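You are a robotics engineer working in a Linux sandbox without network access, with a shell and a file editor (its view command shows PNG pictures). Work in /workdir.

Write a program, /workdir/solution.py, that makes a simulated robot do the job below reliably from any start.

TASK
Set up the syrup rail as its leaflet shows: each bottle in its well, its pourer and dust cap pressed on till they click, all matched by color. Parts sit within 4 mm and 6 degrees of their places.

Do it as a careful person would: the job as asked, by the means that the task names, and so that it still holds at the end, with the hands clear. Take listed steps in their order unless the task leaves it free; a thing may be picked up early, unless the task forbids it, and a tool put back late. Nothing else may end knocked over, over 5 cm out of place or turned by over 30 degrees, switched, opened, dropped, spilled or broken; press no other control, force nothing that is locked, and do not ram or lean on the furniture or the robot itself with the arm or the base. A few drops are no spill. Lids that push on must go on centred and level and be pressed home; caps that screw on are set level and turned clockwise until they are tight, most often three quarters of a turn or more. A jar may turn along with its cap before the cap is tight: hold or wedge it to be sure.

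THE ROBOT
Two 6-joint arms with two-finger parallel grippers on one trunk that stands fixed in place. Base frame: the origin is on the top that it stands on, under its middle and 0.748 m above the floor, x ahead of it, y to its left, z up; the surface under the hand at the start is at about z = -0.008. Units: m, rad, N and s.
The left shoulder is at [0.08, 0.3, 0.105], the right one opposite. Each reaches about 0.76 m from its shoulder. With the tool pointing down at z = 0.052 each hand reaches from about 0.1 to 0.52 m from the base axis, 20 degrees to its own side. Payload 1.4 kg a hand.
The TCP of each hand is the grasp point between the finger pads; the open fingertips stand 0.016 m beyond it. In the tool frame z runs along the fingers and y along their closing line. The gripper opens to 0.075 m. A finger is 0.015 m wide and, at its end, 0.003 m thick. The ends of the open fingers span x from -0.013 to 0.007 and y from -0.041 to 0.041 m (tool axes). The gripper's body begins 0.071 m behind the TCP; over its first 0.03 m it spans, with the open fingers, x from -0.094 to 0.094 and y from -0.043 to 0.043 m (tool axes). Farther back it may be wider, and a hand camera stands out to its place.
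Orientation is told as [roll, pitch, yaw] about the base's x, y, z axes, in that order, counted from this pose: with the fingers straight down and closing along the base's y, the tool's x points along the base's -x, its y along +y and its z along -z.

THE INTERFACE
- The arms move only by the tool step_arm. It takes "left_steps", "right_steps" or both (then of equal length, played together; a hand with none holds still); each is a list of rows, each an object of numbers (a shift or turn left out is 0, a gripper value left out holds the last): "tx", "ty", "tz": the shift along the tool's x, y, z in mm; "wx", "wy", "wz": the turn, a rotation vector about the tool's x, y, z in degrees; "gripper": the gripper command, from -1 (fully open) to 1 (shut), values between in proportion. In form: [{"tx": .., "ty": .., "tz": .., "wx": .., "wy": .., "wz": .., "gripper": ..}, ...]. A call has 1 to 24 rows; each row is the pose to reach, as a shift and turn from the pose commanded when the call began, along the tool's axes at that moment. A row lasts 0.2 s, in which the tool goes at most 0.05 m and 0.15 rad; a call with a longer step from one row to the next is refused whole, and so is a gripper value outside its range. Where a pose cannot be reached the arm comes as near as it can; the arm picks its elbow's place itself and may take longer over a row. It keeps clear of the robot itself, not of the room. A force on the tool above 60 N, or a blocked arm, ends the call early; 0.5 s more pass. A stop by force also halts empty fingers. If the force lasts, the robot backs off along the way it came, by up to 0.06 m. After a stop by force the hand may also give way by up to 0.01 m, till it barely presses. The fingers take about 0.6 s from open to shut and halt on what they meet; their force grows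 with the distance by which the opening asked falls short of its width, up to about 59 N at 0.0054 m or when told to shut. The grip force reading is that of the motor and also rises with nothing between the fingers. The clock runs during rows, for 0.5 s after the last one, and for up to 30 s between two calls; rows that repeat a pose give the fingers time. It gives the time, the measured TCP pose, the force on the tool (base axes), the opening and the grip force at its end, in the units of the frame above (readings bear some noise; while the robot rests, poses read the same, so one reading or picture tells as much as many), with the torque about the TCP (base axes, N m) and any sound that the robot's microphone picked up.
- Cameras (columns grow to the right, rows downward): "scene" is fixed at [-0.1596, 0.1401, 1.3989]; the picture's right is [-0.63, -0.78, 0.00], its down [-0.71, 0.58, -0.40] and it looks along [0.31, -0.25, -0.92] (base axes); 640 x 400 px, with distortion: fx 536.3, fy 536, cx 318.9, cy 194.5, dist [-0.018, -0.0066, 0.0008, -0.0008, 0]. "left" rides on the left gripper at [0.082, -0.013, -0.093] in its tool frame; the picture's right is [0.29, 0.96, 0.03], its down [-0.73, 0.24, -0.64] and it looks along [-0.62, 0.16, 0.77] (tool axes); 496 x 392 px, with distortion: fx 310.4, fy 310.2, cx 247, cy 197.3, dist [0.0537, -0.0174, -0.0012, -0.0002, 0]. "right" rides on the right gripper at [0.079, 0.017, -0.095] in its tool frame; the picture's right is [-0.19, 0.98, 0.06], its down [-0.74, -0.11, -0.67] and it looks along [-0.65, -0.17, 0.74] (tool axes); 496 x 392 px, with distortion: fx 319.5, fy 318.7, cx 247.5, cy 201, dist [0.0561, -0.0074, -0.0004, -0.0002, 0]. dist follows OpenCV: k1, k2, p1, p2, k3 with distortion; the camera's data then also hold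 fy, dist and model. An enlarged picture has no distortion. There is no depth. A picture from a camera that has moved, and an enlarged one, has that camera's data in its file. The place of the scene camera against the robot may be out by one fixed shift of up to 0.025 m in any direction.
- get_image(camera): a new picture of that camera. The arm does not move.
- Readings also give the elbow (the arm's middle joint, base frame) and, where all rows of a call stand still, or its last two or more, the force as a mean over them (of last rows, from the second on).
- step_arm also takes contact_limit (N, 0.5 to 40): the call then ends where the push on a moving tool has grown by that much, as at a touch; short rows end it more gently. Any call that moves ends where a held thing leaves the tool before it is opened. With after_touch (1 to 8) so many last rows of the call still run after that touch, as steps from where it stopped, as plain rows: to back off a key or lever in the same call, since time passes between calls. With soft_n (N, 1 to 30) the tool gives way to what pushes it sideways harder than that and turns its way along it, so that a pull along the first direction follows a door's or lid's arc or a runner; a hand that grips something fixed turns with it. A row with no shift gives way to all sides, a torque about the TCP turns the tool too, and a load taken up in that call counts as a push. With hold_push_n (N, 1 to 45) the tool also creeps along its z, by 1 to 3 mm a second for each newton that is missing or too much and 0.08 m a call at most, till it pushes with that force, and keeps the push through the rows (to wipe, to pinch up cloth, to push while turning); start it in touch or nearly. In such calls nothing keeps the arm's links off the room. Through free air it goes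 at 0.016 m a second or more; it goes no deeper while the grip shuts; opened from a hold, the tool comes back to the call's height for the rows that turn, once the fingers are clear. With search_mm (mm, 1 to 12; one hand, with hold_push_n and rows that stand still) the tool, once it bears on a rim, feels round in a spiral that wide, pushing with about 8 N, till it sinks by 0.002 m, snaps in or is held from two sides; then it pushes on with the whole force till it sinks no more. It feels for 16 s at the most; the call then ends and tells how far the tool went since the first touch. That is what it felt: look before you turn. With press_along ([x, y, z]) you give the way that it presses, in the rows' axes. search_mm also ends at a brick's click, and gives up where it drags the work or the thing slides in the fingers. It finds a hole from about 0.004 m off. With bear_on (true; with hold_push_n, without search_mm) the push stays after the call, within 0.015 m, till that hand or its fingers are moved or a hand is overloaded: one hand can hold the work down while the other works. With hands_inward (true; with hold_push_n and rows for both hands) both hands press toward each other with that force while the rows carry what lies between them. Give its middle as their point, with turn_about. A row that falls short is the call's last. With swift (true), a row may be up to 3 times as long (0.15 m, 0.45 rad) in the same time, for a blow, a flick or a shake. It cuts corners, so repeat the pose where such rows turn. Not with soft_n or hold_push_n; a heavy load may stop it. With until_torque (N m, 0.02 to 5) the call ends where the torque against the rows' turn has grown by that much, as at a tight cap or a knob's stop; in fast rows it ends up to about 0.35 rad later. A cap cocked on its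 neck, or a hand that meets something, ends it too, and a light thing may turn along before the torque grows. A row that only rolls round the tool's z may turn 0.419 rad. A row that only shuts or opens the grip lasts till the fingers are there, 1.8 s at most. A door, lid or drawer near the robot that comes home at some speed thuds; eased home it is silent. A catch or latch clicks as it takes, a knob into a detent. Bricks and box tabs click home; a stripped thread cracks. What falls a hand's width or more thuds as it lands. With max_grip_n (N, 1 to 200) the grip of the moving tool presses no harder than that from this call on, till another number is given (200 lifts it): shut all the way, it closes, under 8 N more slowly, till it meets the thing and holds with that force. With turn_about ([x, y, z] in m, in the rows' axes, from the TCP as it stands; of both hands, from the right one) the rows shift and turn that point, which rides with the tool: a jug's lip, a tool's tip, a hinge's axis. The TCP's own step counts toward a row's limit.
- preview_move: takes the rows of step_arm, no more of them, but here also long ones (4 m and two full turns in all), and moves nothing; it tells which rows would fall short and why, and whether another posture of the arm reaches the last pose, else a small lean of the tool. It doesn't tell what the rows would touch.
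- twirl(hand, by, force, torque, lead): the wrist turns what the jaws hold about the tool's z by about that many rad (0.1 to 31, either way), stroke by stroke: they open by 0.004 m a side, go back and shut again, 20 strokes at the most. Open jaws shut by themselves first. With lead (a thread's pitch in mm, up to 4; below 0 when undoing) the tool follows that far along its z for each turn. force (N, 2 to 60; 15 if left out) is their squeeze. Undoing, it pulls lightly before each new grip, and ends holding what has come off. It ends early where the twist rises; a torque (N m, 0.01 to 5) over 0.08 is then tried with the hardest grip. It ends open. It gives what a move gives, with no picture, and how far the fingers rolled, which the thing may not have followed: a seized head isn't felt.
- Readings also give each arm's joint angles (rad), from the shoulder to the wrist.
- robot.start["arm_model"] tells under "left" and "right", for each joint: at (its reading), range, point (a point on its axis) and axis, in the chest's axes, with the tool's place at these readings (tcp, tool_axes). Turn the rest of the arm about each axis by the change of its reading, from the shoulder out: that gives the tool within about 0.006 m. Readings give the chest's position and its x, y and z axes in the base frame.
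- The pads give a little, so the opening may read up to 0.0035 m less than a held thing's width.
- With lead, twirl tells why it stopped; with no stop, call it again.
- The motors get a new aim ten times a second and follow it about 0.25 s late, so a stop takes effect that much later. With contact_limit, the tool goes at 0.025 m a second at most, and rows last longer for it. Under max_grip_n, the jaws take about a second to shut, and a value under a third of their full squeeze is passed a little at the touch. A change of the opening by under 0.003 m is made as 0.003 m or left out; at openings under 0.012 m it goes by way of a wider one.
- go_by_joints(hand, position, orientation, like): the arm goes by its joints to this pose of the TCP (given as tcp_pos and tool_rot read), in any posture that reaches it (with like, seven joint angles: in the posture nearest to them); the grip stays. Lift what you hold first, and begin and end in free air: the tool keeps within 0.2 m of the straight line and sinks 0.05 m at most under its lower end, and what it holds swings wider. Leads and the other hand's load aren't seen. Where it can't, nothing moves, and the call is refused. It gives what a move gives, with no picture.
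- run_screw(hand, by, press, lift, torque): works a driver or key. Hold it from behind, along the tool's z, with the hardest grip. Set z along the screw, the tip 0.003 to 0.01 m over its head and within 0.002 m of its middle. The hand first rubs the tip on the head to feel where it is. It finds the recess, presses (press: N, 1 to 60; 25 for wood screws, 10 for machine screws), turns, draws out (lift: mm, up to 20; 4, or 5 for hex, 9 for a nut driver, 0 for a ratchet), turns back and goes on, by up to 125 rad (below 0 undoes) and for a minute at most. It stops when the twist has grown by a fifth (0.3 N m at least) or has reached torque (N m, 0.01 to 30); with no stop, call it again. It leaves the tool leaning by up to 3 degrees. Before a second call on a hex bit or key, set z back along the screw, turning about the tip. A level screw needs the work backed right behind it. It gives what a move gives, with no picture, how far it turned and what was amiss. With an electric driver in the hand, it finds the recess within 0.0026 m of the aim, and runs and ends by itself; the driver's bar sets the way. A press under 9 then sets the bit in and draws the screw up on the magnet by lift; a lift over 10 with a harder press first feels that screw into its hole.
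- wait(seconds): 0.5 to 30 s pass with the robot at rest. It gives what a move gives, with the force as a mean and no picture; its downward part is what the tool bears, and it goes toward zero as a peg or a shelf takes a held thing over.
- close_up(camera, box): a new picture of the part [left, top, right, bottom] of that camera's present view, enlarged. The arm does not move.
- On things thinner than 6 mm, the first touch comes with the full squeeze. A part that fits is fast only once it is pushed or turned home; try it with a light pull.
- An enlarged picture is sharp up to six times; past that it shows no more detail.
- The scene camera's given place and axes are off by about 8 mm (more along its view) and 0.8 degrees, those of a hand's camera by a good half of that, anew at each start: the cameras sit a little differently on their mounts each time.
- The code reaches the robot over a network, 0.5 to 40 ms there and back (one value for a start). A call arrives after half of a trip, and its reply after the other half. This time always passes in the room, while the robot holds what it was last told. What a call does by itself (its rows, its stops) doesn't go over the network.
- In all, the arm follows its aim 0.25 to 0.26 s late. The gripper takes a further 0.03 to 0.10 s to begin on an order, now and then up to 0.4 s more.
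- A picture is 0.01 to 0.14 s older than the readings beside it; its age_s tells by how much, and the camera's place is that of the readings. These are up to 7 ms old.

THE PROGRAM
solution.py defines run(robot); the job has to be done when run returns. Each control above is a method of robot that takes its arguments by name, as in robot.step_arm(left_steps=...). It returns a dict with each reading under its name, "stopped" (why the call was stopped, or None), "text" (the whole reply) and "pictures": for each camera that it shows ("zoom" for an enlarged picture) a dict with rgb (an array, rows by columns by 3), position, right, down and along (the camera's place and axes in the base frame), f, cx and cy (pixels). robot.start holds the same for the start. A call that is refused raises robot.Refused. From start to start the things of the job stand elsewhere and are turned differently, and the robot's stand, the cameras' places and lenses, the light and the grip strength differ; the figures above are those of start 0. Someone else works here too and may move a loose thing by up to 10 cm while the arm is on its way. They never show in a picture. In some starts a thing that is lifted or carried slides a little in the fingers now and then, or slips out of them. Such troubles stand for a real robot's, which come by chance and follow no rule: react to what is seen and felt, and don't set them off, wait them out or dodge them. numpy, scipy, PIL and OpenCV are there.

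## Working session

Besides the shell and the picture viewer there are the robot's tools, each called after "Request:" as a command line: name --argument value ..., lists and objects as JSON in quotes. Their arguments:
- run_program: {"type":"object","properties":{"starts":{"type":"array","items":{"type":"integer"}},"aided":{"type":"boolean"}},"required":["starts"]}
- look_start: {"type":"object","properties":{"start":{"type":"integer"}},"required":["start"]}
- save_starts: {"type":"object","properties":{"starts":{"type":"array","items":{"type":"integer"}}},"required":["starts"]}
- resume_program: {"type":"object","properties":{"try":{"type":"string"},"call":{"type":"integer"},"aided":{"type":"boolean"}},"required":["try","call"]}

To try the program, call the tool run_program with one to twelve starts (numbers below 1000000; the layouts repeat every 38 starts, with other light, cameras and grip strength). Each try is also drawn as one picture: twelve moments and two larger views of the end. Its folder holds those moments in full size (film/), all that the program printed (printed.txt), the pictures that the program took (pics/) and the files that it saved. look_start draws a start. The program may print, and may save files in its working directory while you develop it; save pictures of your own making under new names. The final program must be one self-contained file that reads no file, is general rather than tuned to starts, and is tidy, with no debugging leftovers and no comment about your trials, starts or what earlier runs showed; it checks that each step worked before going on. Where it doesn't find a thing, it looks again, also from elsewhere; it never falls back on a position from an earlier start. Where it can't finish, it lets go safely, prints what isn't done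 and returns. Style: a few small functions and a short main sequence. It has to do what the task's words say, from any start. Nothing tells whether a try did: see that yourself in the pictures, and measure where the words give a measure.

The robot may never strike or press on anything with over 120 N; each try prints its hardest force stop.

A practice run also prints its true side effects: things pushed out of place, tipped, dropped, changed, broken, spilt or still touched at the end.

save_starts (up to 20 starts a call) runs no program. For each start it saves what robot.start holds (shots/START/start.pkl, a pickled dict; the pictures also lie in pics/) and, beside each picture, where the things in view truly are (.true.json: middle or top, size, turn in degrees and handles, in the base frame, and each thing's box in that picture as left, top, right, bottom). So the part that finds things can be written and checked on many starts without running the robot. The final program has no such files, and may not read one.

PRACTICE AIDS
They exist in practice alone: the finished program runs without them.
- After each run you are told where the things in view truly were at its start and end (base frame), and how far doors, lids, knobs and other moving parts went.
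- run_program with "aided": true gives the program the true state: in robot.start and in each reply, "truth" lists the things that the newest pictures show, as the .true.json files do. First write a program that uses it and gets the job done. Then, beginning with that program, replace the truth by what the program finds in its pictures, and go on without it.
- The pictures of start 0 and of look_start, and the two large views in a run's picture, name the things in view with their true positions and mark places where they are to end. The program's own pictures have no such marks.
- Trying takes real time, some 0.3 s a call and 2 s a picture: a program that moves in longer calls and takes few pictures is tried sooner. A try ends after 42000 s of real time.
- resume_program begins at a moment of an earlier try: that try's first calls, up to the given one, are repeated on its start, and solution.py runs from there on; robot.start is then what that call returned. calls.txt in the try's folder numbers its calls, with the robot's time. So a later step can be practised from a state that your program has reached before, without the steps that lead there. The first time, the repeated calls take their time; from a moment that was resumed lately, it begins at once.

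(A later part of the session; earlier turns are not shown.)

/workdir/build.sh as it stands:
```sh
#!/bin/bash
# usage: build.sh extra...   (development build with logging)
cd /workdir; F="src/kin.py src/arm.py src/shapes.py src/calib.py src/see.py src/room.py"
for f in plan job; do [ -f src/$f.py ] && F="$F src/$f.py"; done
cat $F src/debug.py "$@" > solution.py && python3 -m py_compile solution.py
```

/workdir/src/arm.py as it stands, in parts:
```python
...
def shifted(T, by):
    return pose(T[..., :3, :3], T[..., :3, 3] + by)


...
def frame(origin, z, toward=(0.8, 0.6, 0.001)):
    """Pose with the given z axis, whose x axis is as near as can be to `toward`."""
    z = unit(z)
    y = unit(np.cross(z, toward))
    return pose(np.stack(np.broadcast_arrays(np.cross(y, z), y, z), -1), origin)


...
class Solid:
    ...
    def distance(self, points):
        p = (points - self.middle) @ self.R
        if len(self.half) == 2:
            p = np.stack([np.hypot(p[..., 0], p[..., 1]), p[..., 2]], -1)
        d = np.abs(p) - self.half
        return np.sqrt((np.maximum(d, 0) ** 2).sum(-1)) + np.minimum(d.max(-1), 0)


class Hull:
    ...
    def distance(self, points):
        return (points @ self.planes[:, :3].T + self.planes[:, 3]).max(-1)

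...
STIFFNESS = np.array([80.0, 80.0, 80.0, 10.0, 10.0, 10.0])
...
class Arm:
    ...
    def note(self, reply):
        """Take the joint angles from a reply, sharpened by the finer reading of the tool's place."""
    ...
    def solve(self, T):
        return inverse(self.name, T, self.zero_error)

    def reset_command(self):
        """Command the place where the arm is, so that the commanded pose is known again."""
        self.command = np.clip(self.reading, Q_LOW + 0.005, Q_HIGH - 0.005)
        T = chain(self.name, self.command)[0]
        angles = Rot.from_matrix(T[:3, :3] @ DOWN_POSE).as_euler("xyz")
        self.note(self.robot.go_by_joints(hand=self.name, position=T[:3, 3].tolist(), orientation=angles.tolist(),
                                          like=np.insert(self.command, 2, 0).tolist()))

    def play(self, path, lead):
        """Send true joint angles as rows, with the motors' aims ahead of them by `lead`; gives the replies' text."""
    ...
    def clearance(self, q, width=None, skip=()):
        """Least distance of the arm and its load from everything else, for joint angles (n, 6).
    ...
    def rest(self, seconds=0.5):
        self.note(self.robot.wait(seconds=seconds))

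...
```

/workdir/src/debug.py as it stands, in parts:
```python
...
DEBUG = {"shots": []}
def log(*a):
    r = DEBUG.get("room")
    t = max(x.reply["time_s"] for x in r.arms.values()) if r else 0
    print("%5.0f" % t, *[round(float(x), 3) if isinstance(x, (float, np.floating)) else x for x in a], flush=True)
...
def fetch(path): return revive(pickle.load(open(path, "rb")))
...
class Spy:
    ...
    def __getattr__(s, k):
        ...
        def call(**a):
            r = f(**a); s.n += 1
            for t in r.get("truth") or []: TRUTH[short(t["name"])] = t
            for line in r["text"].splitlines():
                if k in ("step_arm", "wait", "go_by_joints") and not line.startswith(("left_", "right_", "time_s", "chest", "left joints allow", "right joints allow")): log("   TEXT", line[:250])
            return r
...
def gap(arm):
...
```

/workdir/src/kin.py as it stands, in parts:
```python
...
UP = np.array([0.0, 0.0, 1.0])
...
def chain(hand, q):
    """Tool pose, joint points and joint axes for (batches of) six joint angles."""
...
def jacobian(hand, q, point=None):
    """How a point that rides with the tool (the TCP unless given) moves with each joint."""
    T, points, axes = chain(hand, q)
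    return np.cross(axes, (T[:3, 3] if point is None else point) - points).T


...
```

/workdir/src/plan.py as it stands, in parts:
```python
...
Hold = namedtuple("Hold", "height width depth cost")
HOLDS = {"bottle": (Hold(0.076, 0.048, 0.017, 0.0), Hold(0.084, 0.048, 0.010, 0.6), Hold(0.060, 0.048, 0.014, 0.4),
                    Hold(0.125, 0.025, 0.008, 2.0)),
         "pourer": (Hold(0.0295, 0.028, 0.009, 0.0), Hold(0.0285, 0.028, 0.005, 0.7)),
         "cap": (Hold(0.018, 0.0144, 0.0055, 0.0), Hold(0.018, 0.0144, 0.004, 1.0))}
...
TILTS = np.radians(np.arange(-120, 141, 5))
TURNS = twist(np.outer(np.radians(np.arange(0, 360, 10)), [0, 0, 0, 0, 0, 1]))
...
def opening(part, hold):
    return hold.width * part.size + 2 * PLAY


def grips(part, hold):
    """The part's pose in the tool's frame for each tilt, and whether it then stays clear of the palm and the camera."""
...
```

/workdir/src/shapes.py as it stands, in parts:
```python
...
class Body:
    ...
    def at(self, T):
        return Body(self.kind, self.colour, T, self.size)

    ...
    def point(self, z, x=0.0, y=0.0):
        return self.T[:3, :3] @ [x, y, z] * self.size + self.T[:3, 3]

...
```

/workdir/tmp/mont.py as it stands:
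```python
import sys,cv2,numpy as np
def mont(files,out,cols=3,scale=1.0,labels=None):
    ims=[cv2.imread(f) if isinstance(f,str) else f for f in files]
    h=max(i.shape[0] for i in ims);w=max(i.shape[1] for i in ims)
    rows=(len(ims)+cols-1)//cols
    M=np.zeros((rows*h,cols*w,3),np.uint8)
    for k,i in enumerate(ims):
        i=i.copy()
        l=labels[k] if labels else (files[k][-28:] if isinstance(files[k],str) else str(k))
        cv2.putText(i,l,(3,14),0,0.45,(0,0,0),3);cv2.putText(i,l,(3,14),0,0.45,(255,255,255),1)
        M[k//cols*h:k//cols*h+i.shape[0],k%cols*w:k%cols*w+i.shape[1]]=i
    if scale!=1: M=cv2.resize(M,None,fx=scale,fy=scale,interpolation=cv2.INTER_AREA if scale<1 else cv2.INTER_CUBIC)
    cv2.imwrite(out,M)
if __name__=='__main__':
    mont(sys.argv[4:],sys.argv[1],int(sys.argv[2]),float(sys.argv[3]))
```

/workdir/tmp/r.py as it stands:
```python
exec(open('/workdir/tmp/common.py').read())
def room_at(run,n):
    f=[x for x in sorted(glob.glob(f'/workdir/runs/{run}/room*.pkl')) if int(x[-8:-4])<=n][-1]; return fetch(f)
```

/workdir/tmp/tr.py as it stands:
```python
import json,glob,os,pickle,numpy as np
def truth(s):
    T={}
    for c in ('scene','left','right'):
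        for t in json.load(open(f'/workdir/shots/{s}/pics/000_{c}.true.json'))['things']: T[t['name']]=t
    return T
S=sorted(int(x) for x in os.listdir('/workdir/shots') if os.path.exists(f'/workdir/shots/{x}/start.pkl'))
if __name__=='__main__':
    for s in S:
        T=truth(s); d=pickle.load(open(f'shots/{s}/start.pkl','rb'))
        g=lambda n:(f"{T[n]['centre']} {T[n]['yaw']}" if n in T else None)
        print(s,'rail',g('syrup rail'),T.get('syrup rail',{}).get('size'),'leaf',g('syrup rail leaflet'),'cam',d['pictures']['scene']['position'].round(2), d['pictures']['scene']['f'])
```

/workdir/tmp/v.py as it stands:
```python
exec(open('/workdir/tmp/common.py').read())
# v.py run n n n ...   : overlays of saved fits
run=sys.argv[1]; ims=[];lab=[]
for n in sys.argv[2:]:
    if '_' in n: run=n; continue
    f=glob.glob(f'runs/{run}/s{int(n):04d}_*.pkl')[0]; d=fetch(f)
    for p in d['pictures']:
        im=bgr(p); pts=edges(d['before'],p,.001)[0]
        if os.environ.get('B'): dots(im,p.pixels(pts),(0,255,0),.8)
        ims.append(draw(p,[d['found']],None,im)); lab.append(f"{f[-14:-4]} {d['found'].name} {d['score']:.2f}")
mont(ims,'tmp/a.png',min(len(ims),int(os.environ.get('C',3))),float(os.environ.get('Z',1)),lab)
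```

```bash
cd /workdir && cat tmp/map.py; python3 - <<'E'
exec(open('/workdir/tmp/common.py').read())
from tr import truth,S
for s in (7,17,37):
    T=truth(s)
    for n in T:
        if 'curacao' in n or 'leaflet' in n or 'bottle board' in n: print(s,n,{k:T[n][k] for k in('centre','size','yaw','tilt')})
ims=[cv2.imread(glob.glob(f'shots/{s}/pics/*scene.png')[0]) for s in(7,17)]+[cv2.imread(glob.glob(f'shots/{s}/pics/*left.png')[0]) for s in(7,17)]
mont(ims,'tmp/a.png',2,.9)
E
```

```text
exec(open('/workdir/tmp/r.py').read())
def sweep_at(run,n): return fetch([x for x in sorted(glob.glob(f'/workdir/runs/{run}/sweep*.pkl')) if int(x[-8:-4])<=n][-1])
ims=[];lab=[]
for a in sys.argv[1:]:
    run,n=a.split(':'); r=room_at(run,int(n)); pics=sweep_at(run,int(n))
    if os.environ.get('N'):
        r.heaps=find_heaps(pics,r.table,[t for t in r.things.values() if t.colour=='green']); r.bare=clutter(pics,r.table)
    V=[from_above(p,r.table+.01) for p in pics]
    im=(sum(v*s[...,None] for v,s in V)/(sum(s for _,s in V)[...,None]+1e-3))[...,::-1].astype(np.uint8).copy()
    def out(m,c): cv2.drawContours(im,cv2.findContours(m.astype(np.uint8),cv2.RETR_LIST,1)[0],-1,c,1)
    for h in r.heaps+[r.leaflet]:
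        for z in (.02,.13): out(h.distance(GROUND+(r.table+z)*UP)<0,(0,0,255))
    for t in r.things.values():
        for s in t.solids(): out(s.distance(GROUND+s.middle[2]*UP)<0,(255,0,255))
    out(r.bare>.05,(255,255,0))
    ims.append(np.ascontiguousarray(im.transpose(1,0,2)[::-1,::-1])); lab.append(a)
mont(ims,'tmp/a.png',min(2,len(ims)),float(os.environ.get('Z',.85)),lab)
7 curacao bottle {'centre': [0.606, 0.171, 0.019], 'size': [0.048, 0.048, 0.136], 'yaw': 79.0, 'tilt': 89}
7 syrup bottle board {'centre': [0.409, 0.181, 0.003], 'size': [0.201, 0.201, 0.016], 'yaw': -102.0, 'tilt': 0}
17 curacao bottle {'centre': [0.533, 0.155, 0.02], 'size': [0.045, 0.045, 0.126], 'yaw': -89.0, 'tilt': 89}
17 syrup bottle board {'centre': [0.353, 0.089, 0.005], 'size': [0.187, 0.187, 0.015], 'yaw': -90.0, 'tilt': 0}
37 curacao bottle {'centre': [0.531, -0.001, 0.017], 'size': [0.045, 0.045, 0.127], 'yaw': 67.0, 'tilt': 91}
37 syrup rail leaflet {'centre': [0.505, -0.285, 0.128], 'size': [0.416, 0.191, 0.263], 'yaw': -109.0, 'tilt': 0}
37 syrup bottle board {'centre': [0.353, 0.049, 0.004], 'size': [0.187, 0.187, 0.015], 'yaw': -109.0, 'tilt': 0}
```

View /workdir/tmp/a.png

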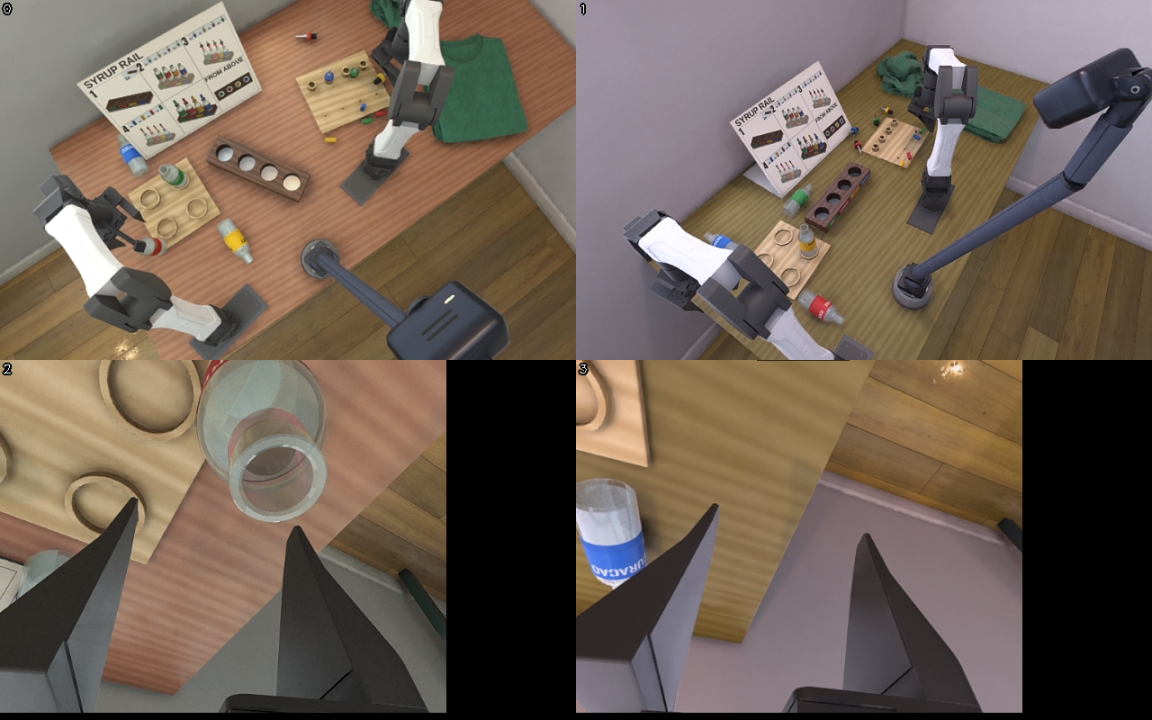

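```bash
cd /workdir && Z=1.1 python3 tmp/map.py 022_start7:317 && python3 - <<'E'
exec(open('/workdir/tmp/r.py').read())
r=room_at('022_start7',317); b=r.things['blue bottle']; print(b.T, r.table)
for z in(0,.06,.1,.135): print(z,b.point(z),r.leaflet.distance(b.point(z)))
arm=r.arms['left']
for hold in HOLDS['bottle']+(Hold(.025,.048,.012,1),):
    held,fits=grips(b,hold)
    T = frame(b.T[:3, 3], b.T[:3, 2], [0.01, 0, 1]) @ TURNS @ np.linalg.inv(held)[:, None]
    back=-.06*T[...,:3,2]
    q,m=arm.solve(shifted(T,np.stack([0*back,back,0*back+.04*UP]))); g=fits[:,None]&(m.min(0)>.04)&(abs(T[...,2,1])<.55)
    print(hold,g.sum(),(m[0]>.04).sum(), [(round(np.degrees(TILTS[i])),j*10,round(1000*arm.clearance(q[0,i,j][None],opening(b,hold),skip=(b.name,))[0])) for i,j in np.argwhere(g)][::3])
E
```

```text
[[ 0.22 -0.    0.98  0.53]
 [ 0.98 -0.   -0.22  0.17]
 [ 0.    1.    0.    0.02]
 [ 0.    0.    0.    1.  ]] -0.0028455030967518384
0 [0.53 0.17 0.02] 0.03939583200662378
0.06 [0.58 0.16 0.02] 0.012705729231396068
0.1 [0.62 0.15 0.02] 0.013912839294148382
0.135 [0.66 0.14 0.02] 0.014969060599056672
Hold(height=0.076, width=0.048, depth=0.017, cost=0.0) 40 122 [(115, np.int64(240), -24), (115, np.int64(270), -34), (120, np.int64(250), -24), (120, np.int64(280), -32), (125, np.int64(240), -24), (125, np.int64(270), -26), (125, np.int64(300), -38), (130, np.int64(260), -23), (130, np.int64(290), -31), (135, np.int64(250), -24), (135, np.int64(280), -26), (140, np.int64(240), -24), (140, np.int64(270), -24), (140, np.int64(300), -29)]
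Hold(height=0.084, width=0.048, depth=0.01, cost=0.6) 35 119 [(120, np.int64(240), -21), (120, np.int64(270), -29), (120, np.int64(300), -46), (125, np.int64(260), -22), (125, np.int64(290), -36), (130, np.int64(250), -21), (130, np.int64(280), -28), (135, np.int64(240), -21), (135, np.int64(270), -24), (135, np.int64(300), -34), (140, np.int64(260), -22), (140, np.int64(290), -30)]
Hold(height=0.06, width=0.048, depth=0.014, cost=0.4) 42 130 [(115, np.int64(240), -15), (115, np.int64(270), -21), (115, np.int64(300), -34), (120, np.int64(260), -21), (120, np.int64(290), -23), (125, np.int64(250), -19), (125, np.int64(280), -22), (130, np.int64(240), -16), (130, np.int64(270), -21), (130, np.int64(300), -23), (135, np.int64(260), -21), (135, np.int64(290), -23), (140, np.int64(250), -20), (140, np.int64(280), -21)]
Hold(height=0.125, width=0.025, depth=0.008, cost=2.0) 0 94 []
Hold(height=0.025, width=0.048, depth=0.012, cost=1) 55 145 [(105, np.int64(240), 0), (105, np.int64(270), -2), (110, np.int64(240), -1), (110, np.int64(270), 5), (110, np.int64(300), -11), (115, np.int64(260), 8), (115, np.int64(290), 2), (120, np.int64(250), 3), (120, np.int64(280), 4), (125, np.int64(240), -1), (125, np.int64(270), 7), (125, np.int64(300), -1), (130, np.int64(260), 7), (130, np.int64(290), 1), (135, np.int64(250), 3), (135, np.int64(280), 3), (140, np.int64(240), -1), (140, np.int64(270), 2), (140, np.int64(300), -7)]
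```

View /workdir/tmp/a.png

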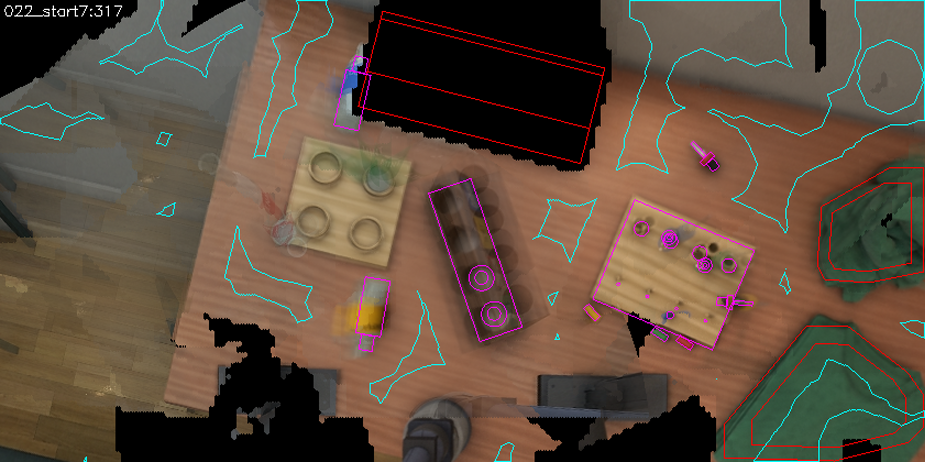

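```bash
cd /workdir && f(){ awk "/\[$2\] insp/,/\[$3\]/" runs/022_start$1/printed.txt | grep -v "head pan" | grep -E "^ *[0-9]+ " | cut -c1-150; echo; }; f 30 297 320; f 13 408 428; f 19 683 702; C=4 Z=.62 B=1 python3 tmp/v.py 022_start30 297 $(ls runs/022_start30 | grep -E "s030._hover" | cut -c2-5) 022_start13 408 022_start19 683
```

```text
  406 [297] inspect yellow bottle 0.45 moved [-0.3 -1.7 -0.6] 0.3° err [ 9.   1.5 -3.3]
  406 [297] MOVE yellow bottle right cost 3.0 tilt 65 (0.06, 0.014) lying -> seat
  415 [304] hover yellow bottle 0.50 moved [-0.   0.8  1.8] 0.2° err [ 9.   2.3 -1.5]
  418 [306] hover yellow bottle 0.51 moved [-0.1  0.2 -0.1] 0.2° err [ 8.9  2.5 -1.6]
  421 at grip [-0.717 12.417 11.306]
  423 width 41.0 50.916 59.5
  428 TROUBLE the fingers missed the yellow bottle
  438 [320] inspect blue bottle 0.37 moved [-0.2 -2.2 12.7] 1.8° err [ 8.9  3.4 -4.2]

  544 [408] inspect blue bottle 0.17 moved [ 1.5  4.7 -0.2] 0.9° err [-16.5   9.7  -1.8]
  544 [408] MOVE blue bottle left cost 0.1 tilt 35 (0.076, 0.017) up -> seat
  553 [415] hover blue bottle 0.45 moved [-0.8 -1.4  1.8] 0.5° err [-17.2   8.3  -0. ]
  557 [417] hover blue bottle 0.15 moved [ 2.5 -8.7  2.5] 5.3° err [-17.7   8.7   0.5]
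  557 TROUBLE the blue bottle is not under the hand
  570 [428] inspect blue bottle 0.25 moved [-1.4 -0.5  2.2] 0.7° err [-15.9   7.2   0.4]

  957 [683] inspect yellow pourer 0.20 moved [-0.2 -2.5 -0.7] 2.2° err [-19.   -4.5   1.5]
  957 [683] MOVE yellow pourer right cost 1.6 tilt 85 (0.0295, 0.009) lying -> seat
  964 [689] hover yellow pourer 0.37 moved [ 1.4 -1.9  0.5] 0.4° err [-17.7  -6.4   2.1]
  968 [691] hover yellow pourer 0.10 moved [-7.6  0.8 -0.6] 0.4° err [-13.2  -6.6   1.4]
  968 TROUBLE the yellow pourer is not under the hand
  980 [702] inspect blue pourer 0.30 moved [-3.8  7.3 -0.8] 0.5° err [-12.   -7.8   0.9]
```

View /workdir/tmp/a.png

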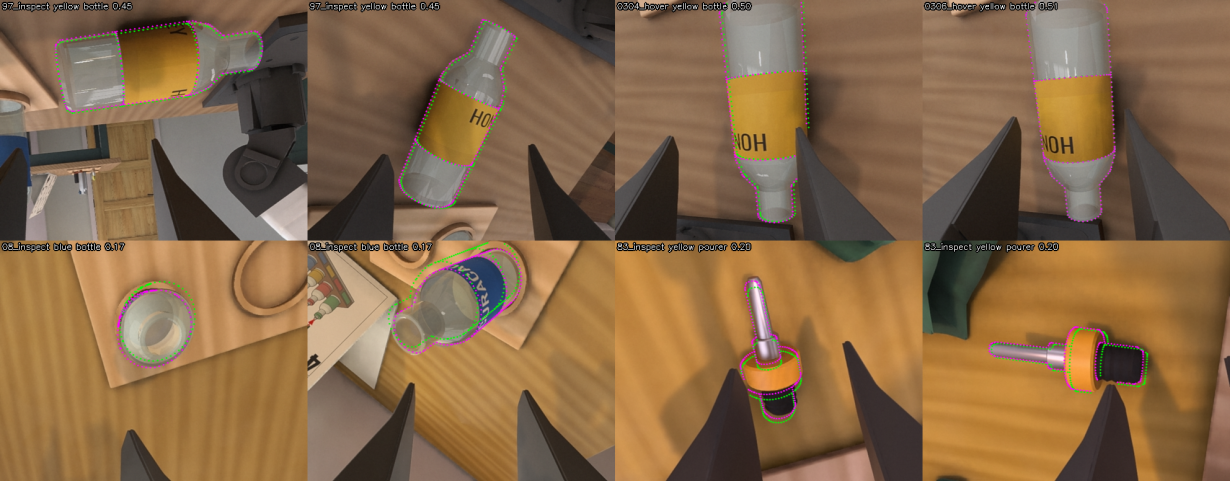

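```bash
cd /workdir && grep -l hold_push src/exp*.py; grep -n -B12 -A8 hold_push src/exp7.py src/exp8.py 2>/dev/null | cut -c1-220 | head -70; for d in runs/01[3-8]*; do grep -l -i "blocked" $d/printed.txt; done
```

```text
runs/013_start17/printed.txt
runs/014_start17/printed.txt
```

```bash
cd /workdir && grep -i -B3 -A2 "blocked" runs/013_start17/printed.txt runs/014_start17/printed.txt | cut -c18-260 | head -50; grep -c hold_push runs/*/calls.txt | grep -v ":0"; sed -n 640,648p runs/022_start4/calls.txt | cut -c1-160;  sed -n 690,712p runs/022_start4/calls.txt | cut -c1-120; cat src/exp9.py
```

```text
printed.txt-8 t 12.4 dp [ 1.  -2.2  0.8] dq [ 4.3 -0.3 -0.2 -5.2 -1.8  8.7] [2.1, 2.0, 6.6] ["left joints allow a turn about the tool's z of: [0.349, -3.665]"]
printed.txt-15 t 13.7 dp [ 1.7 -0.5  1.3] dq [ 0.9 -0.3 -6.4  0.8 -0.6 21.5] [2.0, 1.0, 13.9] ["left joints allow a turn about the tool's z of: [0.524, -3.665]"]
printed.txt-22 t 15.0 dp [-0.8 -1.9 -2.8] dq [ 1.7  3.  -0.7  0.1 -6.9 42.1] [0.5, 2.1, 20.1] ["left joints allow a turn about the tool's z of: [0.524, -3.84]"]
printed.txt:EXC the left arm was stopped: stopped in row 4 (left hand): the arm was blocked (hand on something outside); the commanded pose is now the measured one

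printed.txt-== 50 {'swift': True} 4 [    8.8   416.6  2400.4  -578.   1667.3 -1561.8]
printed.txt:EXC 28 [   0.   149.2  111.8  516.2 -103.7   96.8] [-183.9  -15.6 -139.4] the left arm was stopped: stopped in row 4 (left hand): the arm was blocked (hand on something outside); the commanded pose is now the measured one
printed.txt-26 t 17.4 dp [-1.1 -0.9 -3.6] dq [ -5.    2.5  -0.8   0.7 -18.8  56.3] [1.1, 1.8, 24.1] [  0.  138.5 103.8 479.3 -96.3  89.9]
printed.txt-== 50 {} 4 [   -1.5   417.1  2399.1  -573.1  1661.  -1564.1]
printed.txt:EXC 28 [   0.   149.2  111.7  515.5 -102.5   96.4] [-184.1  -17.3 -138.8] the left arm was stopped: stopped in row 4 (left hand): the arm was blocked (hand on something outside); the commanded pose is now the measured one
printed.txt-26 t 36.5 dp [-0.9 -1.3 -3.9] dq [ -6.9   2.5  -1.1   1.1 -26.2  58.8] [0.1, 1.4, 23.6] [  0.  138.5 103.8 478.7 -95.2  89.5]
printed.txt-== 50 {} 1 [   -5.2   419.8  2399.3  -575.1  1665.1 -1564.1]
printed.txt:EXC 28 [   0.   149.1  111.4  514.6 -103.8   96.4] [-183.7  -18.2 -138.5] the left arm was stopped: stopped in row 1 (left hand): the arm was blocked (hand on something outside); the commanded pose is now the measured one
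printed.txt-26 t 53.9 dp [-0.9 -1.1 -3.9] dq [ -7.1   2.3  -1.3   1.1 -25.7  63.2] [1.2, 1.9, 24.5] [  0.  138.4 103.5 477.8 -96.4  89.5]
printed.txt-== 28 {} 4 [-131.7  342.5 2044.5  248.8 1576.8 -163. ]

printed.txt-== 0 {} 4 [-168.7  388.7 1944.3  787.6 1566.2 -164.4]
printed.txt-48 t 122.0 dp [-11.6  -3.8 -47.8] dq [   1.6  108.    74.8 -135.6   -9.    -4.1] [0.4, 2.3, 13.9] [   0.   168.2  108.2 -184.1  -30.9   -0.2]
printed.txt-== 40 {} 4 [  -15.1   526.6  2020.1  -119.9  1639.8 -1564.9]
printed.txt:EXC 30 [   0.   178.   128.2  465.  -125.4   86.6] [-193.8  -23.9 -138.4] the left arm was stopped: stopped in row 4 (left hand): the arm was blocked (hand on something outside); the commanded pose is now the measured one
printed.txt-28 t 143.9 dp [ -8.9  -1.5 -12.5] dq [-15.3   6.    2.2  32.7 -52.7  67. ] [1.5, 3.2, 25.6] [   0.   166.1  119.7  434.  -117.    80.8]
640 906.6 s close_up
641 907.9 s step_arm
642 908.8 s step_arm
643 910.1 s wait
644 910.2 s close_up
645 910.2 s close_up
646 911.9 s step_arm
647 913.8 s step_arm
648 914.7 s step_arm
690 965.7 s get_image
691 967.4 s step_arm
692 967.5 s get_image
693 970.8 s step_arm
694 972.5 s step_arm
695 972.6 s get_image
696 976.1 s step_arm
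697 977.9 s step_arm
698 977.9 s get_image
699 981.2 s step_arm
700 983.0 s step_arm
701 983.0 s get_image
702 986.4 s step_arm
703 988.1 s step_arm
704 988.1 s get_image
705 991.5 s step_arm
706 993.2 s step_arm
707 993.3 s get_image
708 994.2 s step_arm
709 996.8 s step_arm
710 999.1 s step_arm
711 1001.1 s step_arm
712 1002.4 s wait

def run(robot):
    room=DEBUG['room']=Room(robot)
    raise_arms(room); learn_arms(room)
    try: survey(room)
    finally:
        room.truth={t['name']:t for c in('scene','left','right') for t in robot.get_image(camera=c).get('truth',[])}
        keep('room',room); log('cpu',time.process_time()); print(' '*3000)
```

```bash
cd /workdir && cat >> src/debug.py <<'E'
def attach(robot, path):
    room = DEBUG["room"] = fetch(path); DEBUG["spy"] = Spy(robot); room.done = {tuple(d) for d in room.done}
    for a in room.arms.values():
        a.robot = DEBUG["spy"]; a.__dict__.setdefault("refused", []); a.note(robot.wait(seconds=0.5)); a.reset_command()
    return room
E
python3 - <<'E'
import sys; sys.path.insert(0,'/workdir/tmp'); from ed import *
sub('debug','"left joints allow", "right joints allow"','"left joints allow", "right joints allow", "head pan"')
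E
cat > src/exp11.py <<'E'
def run(robot):
    room=attach(robot,'/workdir/runs/022_start4/room0645.pkl'); arm=room.arms['right']
    d=fetch('/workdir/runs/022_start4/s0678_held.pkl'); arm.held=d['found'].at(arm.mount@np.linalg.inv(d['pictures'][0].T)@d['found'].T)
    q=arm.q; p0=arm.T[:3,3]; log(q)
    J=jacobian(arm.name,q,(arm.T@arm.held.T)[:3,3]).T/STIFFNESS[:,None]
    def st(tag):
        D=np.linalg.inv(chain(arm.name,arm.reading)[0])@chain(arm.name,arm.command)[0]
        log(tag,arm.reply['right_force'],arm.reply['right_ft_torque'],(arm.T[:3,3]-p0)*1000,(arm.q-q)*1000,np.linalg.norm(D[:3,3]),Rot.from_matrix(D[:3,:3]).magnitude(),gap(arm))
    def ramp(a,b): arm.play(np.tile(q,(8,1)),arm.drag.mean(0)+np.linspace(-a*UP,-b*UP,8)@J.T); st(f'dq{b}')
    def hp(n,rows=15,**k):
        down=(-UP@chain(arm.name,arm.command)[0][:3,:3]).tolist()
        arm.note(arm.robot.step_arm(right_steps=[{'tx':0}]*rows,hold_push_n=n,press_along=down,**k)); st(f'hp{n} {k}')
    ramp(0,18)
    hp(24,bear_on=True); hp(28,bear_on=True); hp(32,bear_on=True)
    arm.rest(1); st('rest')
    arm.reset_command(); st('reset')
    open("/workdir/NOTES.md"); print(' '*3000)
E
./build.sh src/exp11.py
```

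```text
(no output)
```

Request:
resume_program --try "022_start4" --call 707 --aided true

```text
start 4: the program ran to its end; ended at 1012 s after 16 calls; force stops 0; side effects: sy pourer honey is still touched; picture: runs/024_start4/film.png
truly, at the start (base frame, m): syrup rail middle [0.34, -0.112, 0.022], turned -95.0 degrees; mint bottle middle [0.277, 0.164, 0.077], turned 3.0 degrees; grenadine bottle middle [0.411, 0.228, 0.077], turned 137.0 degrees; honey bottle middle [0.376, 0.129, 0.077], turned 1.0 degrees; curacao bottle middle [0.312, 0.263, 0.077], turned 28.0 degrees; green pourer middle [0.413, -0.484, 0.021], turned -107.0 degrees; green dust cap middle [0.245, -0.368, 0.014], turned -34.0 degrees; red pourer middle [0.41, -0.352, 0.021], turned -154.0 degrees; red dust cap middle [0.231, -0.555, 0.014], turned -68.0 degrees; yellow pourer middle [0.366, -0.616, 0.016], turned -113.0 degrees; yellow dust cap middle [0.307, -0.324, 0.014], turned -126.0 degrees; blue pourer middle [0.351, -0.43, 0.021], turned -10.0 degrees; blue dust cap middle [0.173, -0.412, 0.006], turned -18.0 degrees; syrup bottle board middle [0.344, 0.196, 0.006], turned -109.0 degrees; pourer board middle [0.317, -0.443, 0.013], turned -100.0 degrees; syrup rail leaflet middle [0.583, -0.118, 0.13], turned -91.0 degrees
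truly, at the end (base frame, m): syrup rail middle [0.34, -0.112, 0.022], turned -95.0 degrees; mint bottle middle [0.35, -0.002, 0.082], turned -7.0 degrees; grenadine bottle middle [0.343, -0.077, 0.082], turned 97.0 degrees; honey bottle middle [0.343, -0.143, 0.084], turned -71.0 degrees; curacao bottle middle [0.33, -0.222, 0.082], turned 4.0 degrees; green pourer middle [0.35, -0.002, 0.168], turned -140.0 degrees; green dust cap middle [0.246, -0.369, 0.014], turned -34.0 degrees; red dust cap middle [0.233, -0.556, 0.014], turned -71.0 degrees; yellow pourer middle [0.353, -0.135, 0.17], turned 116.0 degrees; yellow dust cap middle [0.31, -0.324, 0.014], turned -129.0 degrees; blue pourer middle [0.344, -0.432, 0.021], turned 175.0 degrees; blue dust cap middle [0.173, -0.412, 0.006], turned -18.0 degrees; syrup rail leaflet middle [0.583, -0.118, 0.13], turned -91.0 degrees; syrup bottle board middle [0.344, 0.196, 0.006], turned -109.0 degrees; pourer board middle [0.318, -0.444, 0.013], turned -100.0 degrees
```

```bash
cd /workdir && grep -v "^ *$" $(ls -d runs/* | tail -1)/printed.txt | cut -c1-300 | head -30
```

```text
  997 [ 0.166 -0.422  2.362  0.24   0.783 -0.452]
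  999 dq18 [1.9, -0.3, 17.8] [0.07, -0.23, -0.03] [ 3.916 -1.646  2.237] [-3.5    3.165 -6.681 -6.473  7.637 -6.378] 0.106 0.442 true(fwd,left,up) [ 0.   0.  -0.2] tilt 1
  999    TEXT heard: snap
 1003 hp24 {'bear_on': True} [-1.3, -3.1, 24.3] [0.0, -0.05, -0.02] [ 5.806  0.371 -1.063] [ -3.945   5.678  24.651 -69.066  -2.854   9.696] 0.108 0.466 true(fwd,left,up) [ 2.2  0.1 -0.2] tilt 1
 1006 hp28 {'bear_on': True} [-6.4, -5.1, 28.3] [0.04, 0.09, -0.06] [ 8.491  5.46  -2.81 ] [  -3.857   11.207   71.814 -181.337  -32.637   36.427] 0.111 0.516 true(fwd,left,up) [ 6.3 -1.1 -1.2] tilt 4
 1010 hp32 {'bear_on': True} [-10.6, -7.0, 32.0] [0.24, 0.18, -0.14] [15.499 11.204 -6.801] [  -4.655   47.332  114.612 -323.876  -65.211   64.375] 0.117 0.572 true(fwd,left,up) [11.7 -3.  -1.2] tilt 8
 1011 rest [-8.5, -6.4, 31.8] [0.28, 0.23, -0.1] [17.427 11.059 -7.322] [  -6.286   55.184  114.283 -334.943  -64.945   68.507] 0.118 0.573 true(fwd,left,up) [12.1 -3.9 -1.2] tilt 8
 1012 reset [-3.3, -2.2, 4.2] [0.0, 0.26, 0.01] [12.964 12.299 -2.412] [  -4.567   33.505  114.884 -323.691  -72.776   84.609] 0.011 0.038 true(fwd,left,up) [11.7 -5.2 -1.2] tilt 8
```

```bash
cd /workdir && python3 - <<'E'
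s=open('src/exp11.py').read()
a=s.index('    ramp(0,18)'); b=s.index("    open(")
s=s[:a]+'''    ramp(0,18)
    try:
        for f in range(18,42,2): ramp(f,f+2)
    except Trouble as t: log(t)
    arm.reset_command(); st('reset')
    q=arm.q; ramp(0,26)
    orig=arm.robot.r.step_arm
    try:
        for f in range(26,42,3):
            down=(-UP@chain(arm.name,arm.command)[0][:3,:3]).tolist()
            arm.robot.__dict__['step_arm']=lambda swift=None,**k: orig(**k,hold_push_n=f+1.5,press_along=down,bear_on=True)
            arm.play(np.tile(q,(2,1)),arm.drag.mean(0)+np.linspace(-(f+1.5)*UP,-(f+3)*UP,2)@J.T); st(f'hq{f+3}')
    except Trouble as t: log(t)
    arm.reset_command(); st('reset')
'''+s[b:]
open('src/exp11.py','w').write(s)
E
./build.sh src/exp11.py
```

```text
(no output)
```

Request:
resume_program --try "022_start4" --call 707 --aided true

```text
start 4: the program ran to its end; ended at 1026 s after 48 calls; force stops 0; side effects: sy pourer honey is still touched; picture: runs/025_start4/film.png
truly, at the start (base frame, m): syrup rail middle [0.34, -0.112, 0.022], turned -95.0 degrees; mint bottle middle [0.277, 0.164, 0.077], turned 3.0 degrees; grenadine bottle middle [0.411, 0.228, 0.077], turned 137.0 degrees; honey bottle middle [0.376, 0.129, 0.077], turned 1.0 degrees; curacao bottle middle [0.312, 0.263, 0.077], turned 28.0 degrees; green pourer middle [0.413, -0.484, 0.021], turned -107.0 degrees; green dust cap middle [0.245, -0.368, 0.014], turned -34.0 degrees; red pourer middle [0.41, -0.352, 0.021], turned -154.0 degrees; red dust cap middle [0.231, -0.555, 0.014], turned -68.0 degrees; yellow pourer middle [0.366, -0.616, 0.016], turned -113.0 degrees; yellow dust cap middle [0.307, -0.324, 0.014], turned -126.0 degrees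; blue pourer middle [0.351, -0.43, 0.021], turned -10.0 degrees; blue dust cap middle [0.173, -0.412, 0.006], turned -18.0 degrees; syrup bottle board middle [0.344, 0.196, 0.006], turned -109.0 degrees; pourer board middle [0.317, -0.443, 0.013], turned -100.0 degrees; syrup rail leaflet middle [0.583, -0.118, 0.13], turned -91.0 degrees
truly, at the end (base frame, m): syrup rail middle [0.34, -0.112, 0.022], turned -95.0 degrees; mint bottle middle [0.35, -0.002, 0.082], turned -7.0 degrees; grenadine bottle middle [0.343, -0.077, 0.082], turned 97.0 degrees; honey bottle middle [0.339, -0.148, 0.082], turned -75.0 degrees; curacao bottle middle [0.33, -0.222, 0.082], turned 4.0 degrees; green pourer middle [0.35, -0.002, 0.168], turned -140.0 degrees; green dust cap middle [0.246, -0.369, 0.014], turned -34.0 degrees; red dust cap middle [0.233, -0.556, 0.014], turned -71.0 degrees; yellow pourer middle [0.339, -0.147, 0.169], turned 114.0 degrees; yellow dust cap middle [0.31, -0.324, 0.014], turned -129.0 degrees; blue pourer middle [0.344, -0.432, 0.021], turned 175.0 degrees; blue dust cap middle [0.173, -0.412, 0.006], turned -18.0 degrees; syrup rail leaflet middle [0.583, -0.118, 0.13], turned -91.0 degrees; pourer board middle [0.318, -0.444, 0.013], turned -100.0 degrees; syrup bottle board middle [0.344, 0.196, 0.006], turned -109.0 degrees
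```

```bash
cd /workdir && grep -E "^ *[0-9]+ " $(ls -d runs/* | tail -1)/printed.txt | cut -c1-200 | head -30
```

```text
  997 [ 0.165 -0.422  2.362  0.24   0.783 -0.452]
  999 dq18 [1.9, 0.2, 17.0] [0.1, -0.2, 0.0] [ 4.06  -1.529  2.629] [-3.233  3.47  -8.043 -6.026  7.565 -6.322] 0.107 0.443 true(fwd,left,up) [ 0.   0.  -0.2] tilt 1
 1001 dq20 [4.3, 0.4, 19.0] [0.07, -0.23, -0.02] [ 4.213 -1.75   2.735] [-3.536  2.322 -7.02  -7.781  8.937 -5.178] 0.118 0.493 true(fwd,left,up) [ 0.   0.  -0.2] tilt 0
 1003 dq22 [1.8, -0.5, 23.0] [0.12, -0.26, -0.01] [ 4.705 -2.136  3.452] [-4.59   1.389 -8.01  -8.425  9.733 -6.153] 0.13 0.544 true(fwd,left,up) [ 0.   0.  -0.2] tilt 0
 1006 dq24 [2.5, 0.1, 22.2] [0.14, -0.3, -0.02] [ 5.39  -2.287  3.91 ] [ -5.146   2.849 -10.151  -8.86   10.351  -6.291] 0.142 0.594 true(fwd,left,up) [ 0.   0.  -0.2] tilt 0
 1006    TEXT right hand out of reach, approached as far as the arm can: row 7 (row 7: the arm would meet the robot's body; short by 0.003 m and 0.017 rad)
 1008 dq26 [3.7, -0.7, 24.8] [0.1, -0.31, 0.01] [ 5.904 -2.331  4.768] [ -5.003   2.044 -11.217 -10.671  11.641  -6.265] 0.154 0.646 true(fwd,left,up) [ 0.   0.  -0.2] tilt 0
 1008    TEXT right hand out of reach, approached as far as the arm can: row 3 (row 3: the arm would meet the robot's body; short by 0.003 m and 0.017 rad)
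 1009 dq28 [3.4, -0.3, 24.8] [0.12, -0.36, -0.01] [ 6.268 -2.164  5.924] [ -5.003   1.065 -12.558 -12.583  10.836  -6.253] 0.166 0.699 true(fwd,left,up) [ 0.   0.  -0.2] tilt 0
 1009    TEXT right hand out of reach, approached as far as the arm can: row 3 (row 3: the arm would meet the robot's body; short by 0.003 m and 0.017 rad)
 1010 dq30 [3.3, -0.1, 26.0] [0.14, -0.34, -0.01] [ 6.628 -1.998  7.081] [ -5.003   0.086 -13.899 -14.495  10.032  -6.241] 0.177 0.752 true(fwd,left,up) [ 0.   0.  -0.2] tilt 0
 1010    TEXT right hand out of reach, approached as far as the arm can: row 3 (row 3: the arm would meet the robot's body; short by 0.004 m and 0.017 rad)
 1011 dq32 [2.8, -1.5, 25.3] [0.12, -0.32, 0.04] [ 6.983 -1.832  8.241] [ -5.003  -0.893 -15.24  -16.407   9.227  -6.229] 0.189 0.805 true(fwd,left,up) [ 0.   0.  -0.2] tilt 0
 1011    TEXT right hand out of reach, approached as far as the arm can: row 3 (row 3: the arm would meet the robot's body; short by 0.003 m and 0.017 rad)
 1012 dq34 [2.7, -1.3, 24.9] [0.12, -0.3, 0.02] [ 7.334 -1.668  9.402] [ -5.003  -1.872 -16.581 -18.319   8.422  -6.217] 0.2 0.857 true(fwd,left,up) [ 0.   0.  -0.2] tilt 0
 1012    TEXT right hand out of reach, approached as far as the arm can: row 3 (row 3: the arm would meet the robot's body; short by 0.004 m and 0.017 rad)
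 1013 dq36 [3.1, -0.5, 25.2] [0.12, -0.32, -0.03] [ 7.68  -1.504 10.566] [ -5.003  -2.851 -17.922 -20.231   7.618  -6.205] 0.211 0.91 true(fwd,left,up) [ 0.   0.  -0.2] tilt 0
 1013    TEXT right hand out of reach, approached as far as the arm can: row 3 (row 3: the arm would meet the robot's body; short by 0.004 m and 0.017 rad)
 1015 dq38 [3.2, -1.1, 24.4] [0.12, -0.34, 0.0] [ 8.022 -1.341 11.731] [ -5.003  -3.83  -19.263 -22.143   6.813  -6.193] 0.222 0.963 true(fwd,left,up) [ 0.   0.  -0.2] tilt 0
 1015    TEXT right hand out of reach, approached as far as the arm can: row 3 (row 3: the arm would meet the robot's body; short by 0.003 m and 0.017 rad)
 1016 dq40 [3.3, -0.8, 26.0] [0.12, -0.32, -0.04] [ 8.36  -1.179 12.899] [ -5.003  -4.809 -20.604 -24.055   6.009  -6.18 ] 0.233 1.016 true(fwd,left,up) [ 0.   0.  -0.2] tilt 0
 1016    TEXT right hand out of reach, approached as far as the arm can: row 3 (row 3: the arm would meet the robot's body; short by 0.004 m and 0.017 rad)
 1017 dq42 [3.0, -0.1, 25.0] [0.11, -0.33, -0.05] [ 8.694 -1.017 14.068] [ -5.003  -5.788 -21.945 -25.968   5.204  -6.168] 0.243 1.068 true(fwd,left,up) [ 0.   0.  -0.2] tilt 0
 1018 reset [-1.8, -0.2, 3.5] [-0.04, 0.06, -0.05] [-0.337 -0.553  0.14 ] [-0.425 -7.364  7.129 -7.183  3.371  2.93 ] 0.011 0.045 true(fwd,left,up) [0.  0.  0.8] tilt 1
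 1018    TEXT right hand out of reach, approached as far as the arm can: row 8 (row 8: the arm would meet the robot's body; short by 0.006 m and 0.017 rad)
 1020 dq26 [2.2, -0.7, 23.2] [0.12, -0.34, 0.0] [ 5.562 -2.26   5.08 ] [ -4.407   5.717 -14.832  -7.628   7.913  -8.332] 0.154 0.645 true(fwd,left,up) [-0.5  0.9 -0.2] tilt 1
 1021 hq29 [1.9, -0.9, 23.5] [0.14, -0.4, 0.0] [ 6.017 -2.054  6.545] [ -4.474   4.03  -15.762 -11.172   6.754  -8.39 ] 0.172 0.724 true(fwd,left,up) [-0.5  0.9 -0.2] tilt 1
 1022 hq32 [2.9, -0.1, 25.1] [0.13, -0.34, 0.0] [ 6.633 -1.914  8.095] [ -4.745   2.989 -17.609 -14.139   5.795  -8.443] 0.189 0.803 true(fwd,left,up) [-0.5  0.9 -0.2] tilt 1
 1022 hq35 [2.4, 0.4, 24.8] [0.06, -0.19, 0.05] [ 7.355 -1.904  8.835] [ -4.835   2.763 -17.609 -18.791   6.413  -8.317] 0.205 0.881 true(fwd,left,up) [-0.5  0.9 -1.2] tilt 0
 1023 hq38 [2.3, -2.8, 27.3] [0.1, -0.22, 0.02] [ 8.254 -1.631 10.427] [ -5.062   1.753 -17.714 -26.635   5.391  -6.06 ] 0.222 0.961 true(fwd,left,up) [ 0.   0.  -1.2] tilt 0
```

```bash
cd /workdir && grep -E "^ *[0-9]+ " $(ls -d runs/* | tail -1)/printed.txt | cut -c1-200 | tail -n +31; for s in 11 2 19 20; do grep -B2 -A2 "heard: snap" runs/022_start$s/printed.txt | grep -v "head pan" | grep -E "pressed|after" | cut -c1-110; done;  grep -h -B3 -A3 "heard: snap" runs/019*/printed.txt runs/02[01]*/printed.txt | grep -E "pressed|after" | cut -c1-130
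```

```text
 1024 hq41 [0.0, -3.2, 30.0] [-0.01, -0.21, 0.04] [ 9.141 -1.144 11.979] [ -4.868   0.455 -16.264 -37.662   4.239  -1.58 ] 0.238 1.042 true(fwd,left,up) [ 0.   0.  -1.2] tilt 0
 1025 hq44 [-3.4, -4.3, 31.9] [-0.03, -0.22, -0.02] [10.207 -0.561 13.579] [ -3.862   0.178 -16.244 -47.558   4.371   2.111] 0.254 1.123 true(fwd,left,up) [ 1.4 -0.4 -1.2] tilt 0
 1026 reset [-2.7, -1.1, 3.6] [-0.08, 0.09, 0.02] [ 0.422  0.282 -1.136] [  1.857  -2.372  15.56  -29.47    2.179  14.652] 0.011 0.046 true(fwd,left,up) [ 0.9  0.5 -0.2] tilt 0
  765   pressed 11 [0.7, 0.6, 11.1] [-0.593 -1.881  0.218]
  767   after [-0.365 -0.312  0.237] true(fwd,left,up) [-1.   0.1  0.5] tilt 1
  943   pressed 11 [0.6, 1.3, 10.7] [-1.705  0.524 -2.108]
  945   after [-1.375  0.577  0.338] true(fwd,left,up) [0.  0.  0.5] tilt 1
 1015   pressed 14 [0.9, -0.7, 12.9] [ 0.734 -1.392  0.297]
 1017   after [-1.342  1.57  -0.137] true(fwd,left,up) [-0.9  0.4  1.5] tilt 1
 1020   pressed 17 [1.7, -0.3, 16.4] [ 0.184 -0.23  -1.177]
 1022   after [-1.76  -1.022 -2.309] true(fwd,left,up) [0.  0.  0.5] tilt 1
  830   pressed 11 [-0.4, -1.9, 11.5] [-0.889 -0.104  1.122]
  832   after [-0.85  -0.673  0.3  ] true(fwd,left,up) [-0.9  0.5  1. ] tilt 2
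  836   pressed 14 [0.8, 0.1, 13.6] [0.176 0.6   4.697]
  837   after [-0.892 -0.996 -0.925] true(fwd,left,up) [-0.5 -0.9  0. ] tilt 1
  961   pressed 11 [1.3, 0.2, 10.5] [-1.04   0.263 -1.083]
  963   after [-0.54   0.424  0.69 ] true(fwd,left,up) [-1.4  0.1  1. ] tilt 3
  966   pressed 14 [1.0, 1.1, 13.4] [-0.222  0.596  1.811]
  968   after [-0.382  0.044 -0.825] true(fwd,left,up) [-0.7 -0.7  0. ] tilt 1
 1042   pressed 11 [1.5, -0.7, 9.0] [ 1.136 -1.19   0.031]
 1044   after [-0.067  1.681  1.358] true(fwd,left,up) [-0.8  0.6  1. ] tilt 3
 1047   pressed 14 [2.2, 0.2, 12.8] [-0.23  -0.327  1.547]
 1049   after [-1.898  1.497  0.078] true(fwd,left,up) [-1.4 -0.1  0. ] tilt 1
 1259   pressed 11 [1.1, 0.1, 9.6] [-2.368 -3.233 -0.467]
 1261   after [-4.006  3.902 -1.786] true(fwd,left,up) [-3.  2.  1.] tilt 3
 1841   pressed 11 [3.4, 0.0, 10.3] [ 0.585 -0.036  1.202]
 1843   after [-4.142 -0.176  0.738] true(fwd,left,up) [0.  0.  1.6] tilt 1
 1847   pressed 14 [3.0, 1.5, 13.3] [ 0.97  -0.431 -1.831]
 1848   after [-6.057 -0.514 -0.517] true(fwd,left,up) [0.  0.  0.6] tilt 1
  937   pressed 11 [-0.6, -2.5, 11.5] [-3.253  2.89   0.414]
  939   after [-2.021  1.04   0.18 ] true(fwd,left,up) [-1.4 -0.1 -0.1] tilt 1
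 1097   pressed 11 [2.4, 0.2, 9.3] [-2.312  1.561 -1.867]
 1099   after [-2.831  0.488  0.145] true(fwd,left,up) [-0.9  0.5 -0.1] tilt 1
  924   pressed 11 [1.1, 0.2, 9.2] [-1.095  1.614 -3.279]
  926   after [0.072 1.637 1.877] true(fwd,left,up) [-1.7  1.   1. ] tilt 4
  930   pressed 14 [1.2, -1.4, 12.0] [-1.427  3.007 -0.832]
  931   after [0.144 1.255 0.516] true(fwd,left,up) [-0.9  0.5  0. ] tilt 1
 1044   after [-1.196  1.643  0.338] true(fwd,left,up) [-0.9  0.3  2.3] tilt 3
 1047   pressed 17 [0.1, 0.7, 14.5] [-0.841  2.023 -3.244]
 1049   after [-0.918  1.089  0.495] true(fwd,left,up) [-0.9  0.3  2.3] tilt 3
 1052   pressed 20 [0.2, -0.7, 19.0] [-2.775  4.587 -4.591]
 1054   after [-1.201  1.071 -1.208] true(fwd,left,up) [0.  0.  1.3] tilt 0
 1058   pressed 23 [-0.5, -0.3, 21.8] [-2.863  6.533 -2.982]
 1314   after [0.044 1.381 1.776] true(fwd,left,up) [0.  0.  2.3] tilt 1
 1318   pressed 14 [-0.2, -1.1, 14.7] [-0.559  0.457  1.341]
 1319   after [0.365 0.587 1.722] true(fwd,left,up) [0.  0.  2.3] tilt 1
 1322   pressed 17 [1.8, 0.2, 14.8] [-0.396  2.982  0.14 ]
 1324   after [-0.525  1.689  0.239] true(fwd,left,up) [0.  0.  1.3] tilt 0
 1328   pressed 20 [0.9, -1.2, 18.8] [-0.227  1.501 -0.706]
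 1407   after [-0.525  1.502  2.672] true(fwd,left,up) [0.  0.  2.3] tilt 2
 1411   pressed 11 [0.1, -0.8, 10.7] [-1.102  1.544  0.147]
 1412   after [-0.24   0.939  2.452] true(fwd,left,up) [0.  0.  2.3] tilt 2
 1416   pressed 14 [0.8, -0.1, 13.3] [-2.73   3.334 -0.344]
 1417   after [ 1.332 -0.341  1.128] true(fwd,left,up) [0.  0.  1.3] tilt 0
 1421   pressed 17 [-0.1, -0.9, 16.4] [-5.652  7.022  1.14 ]
```

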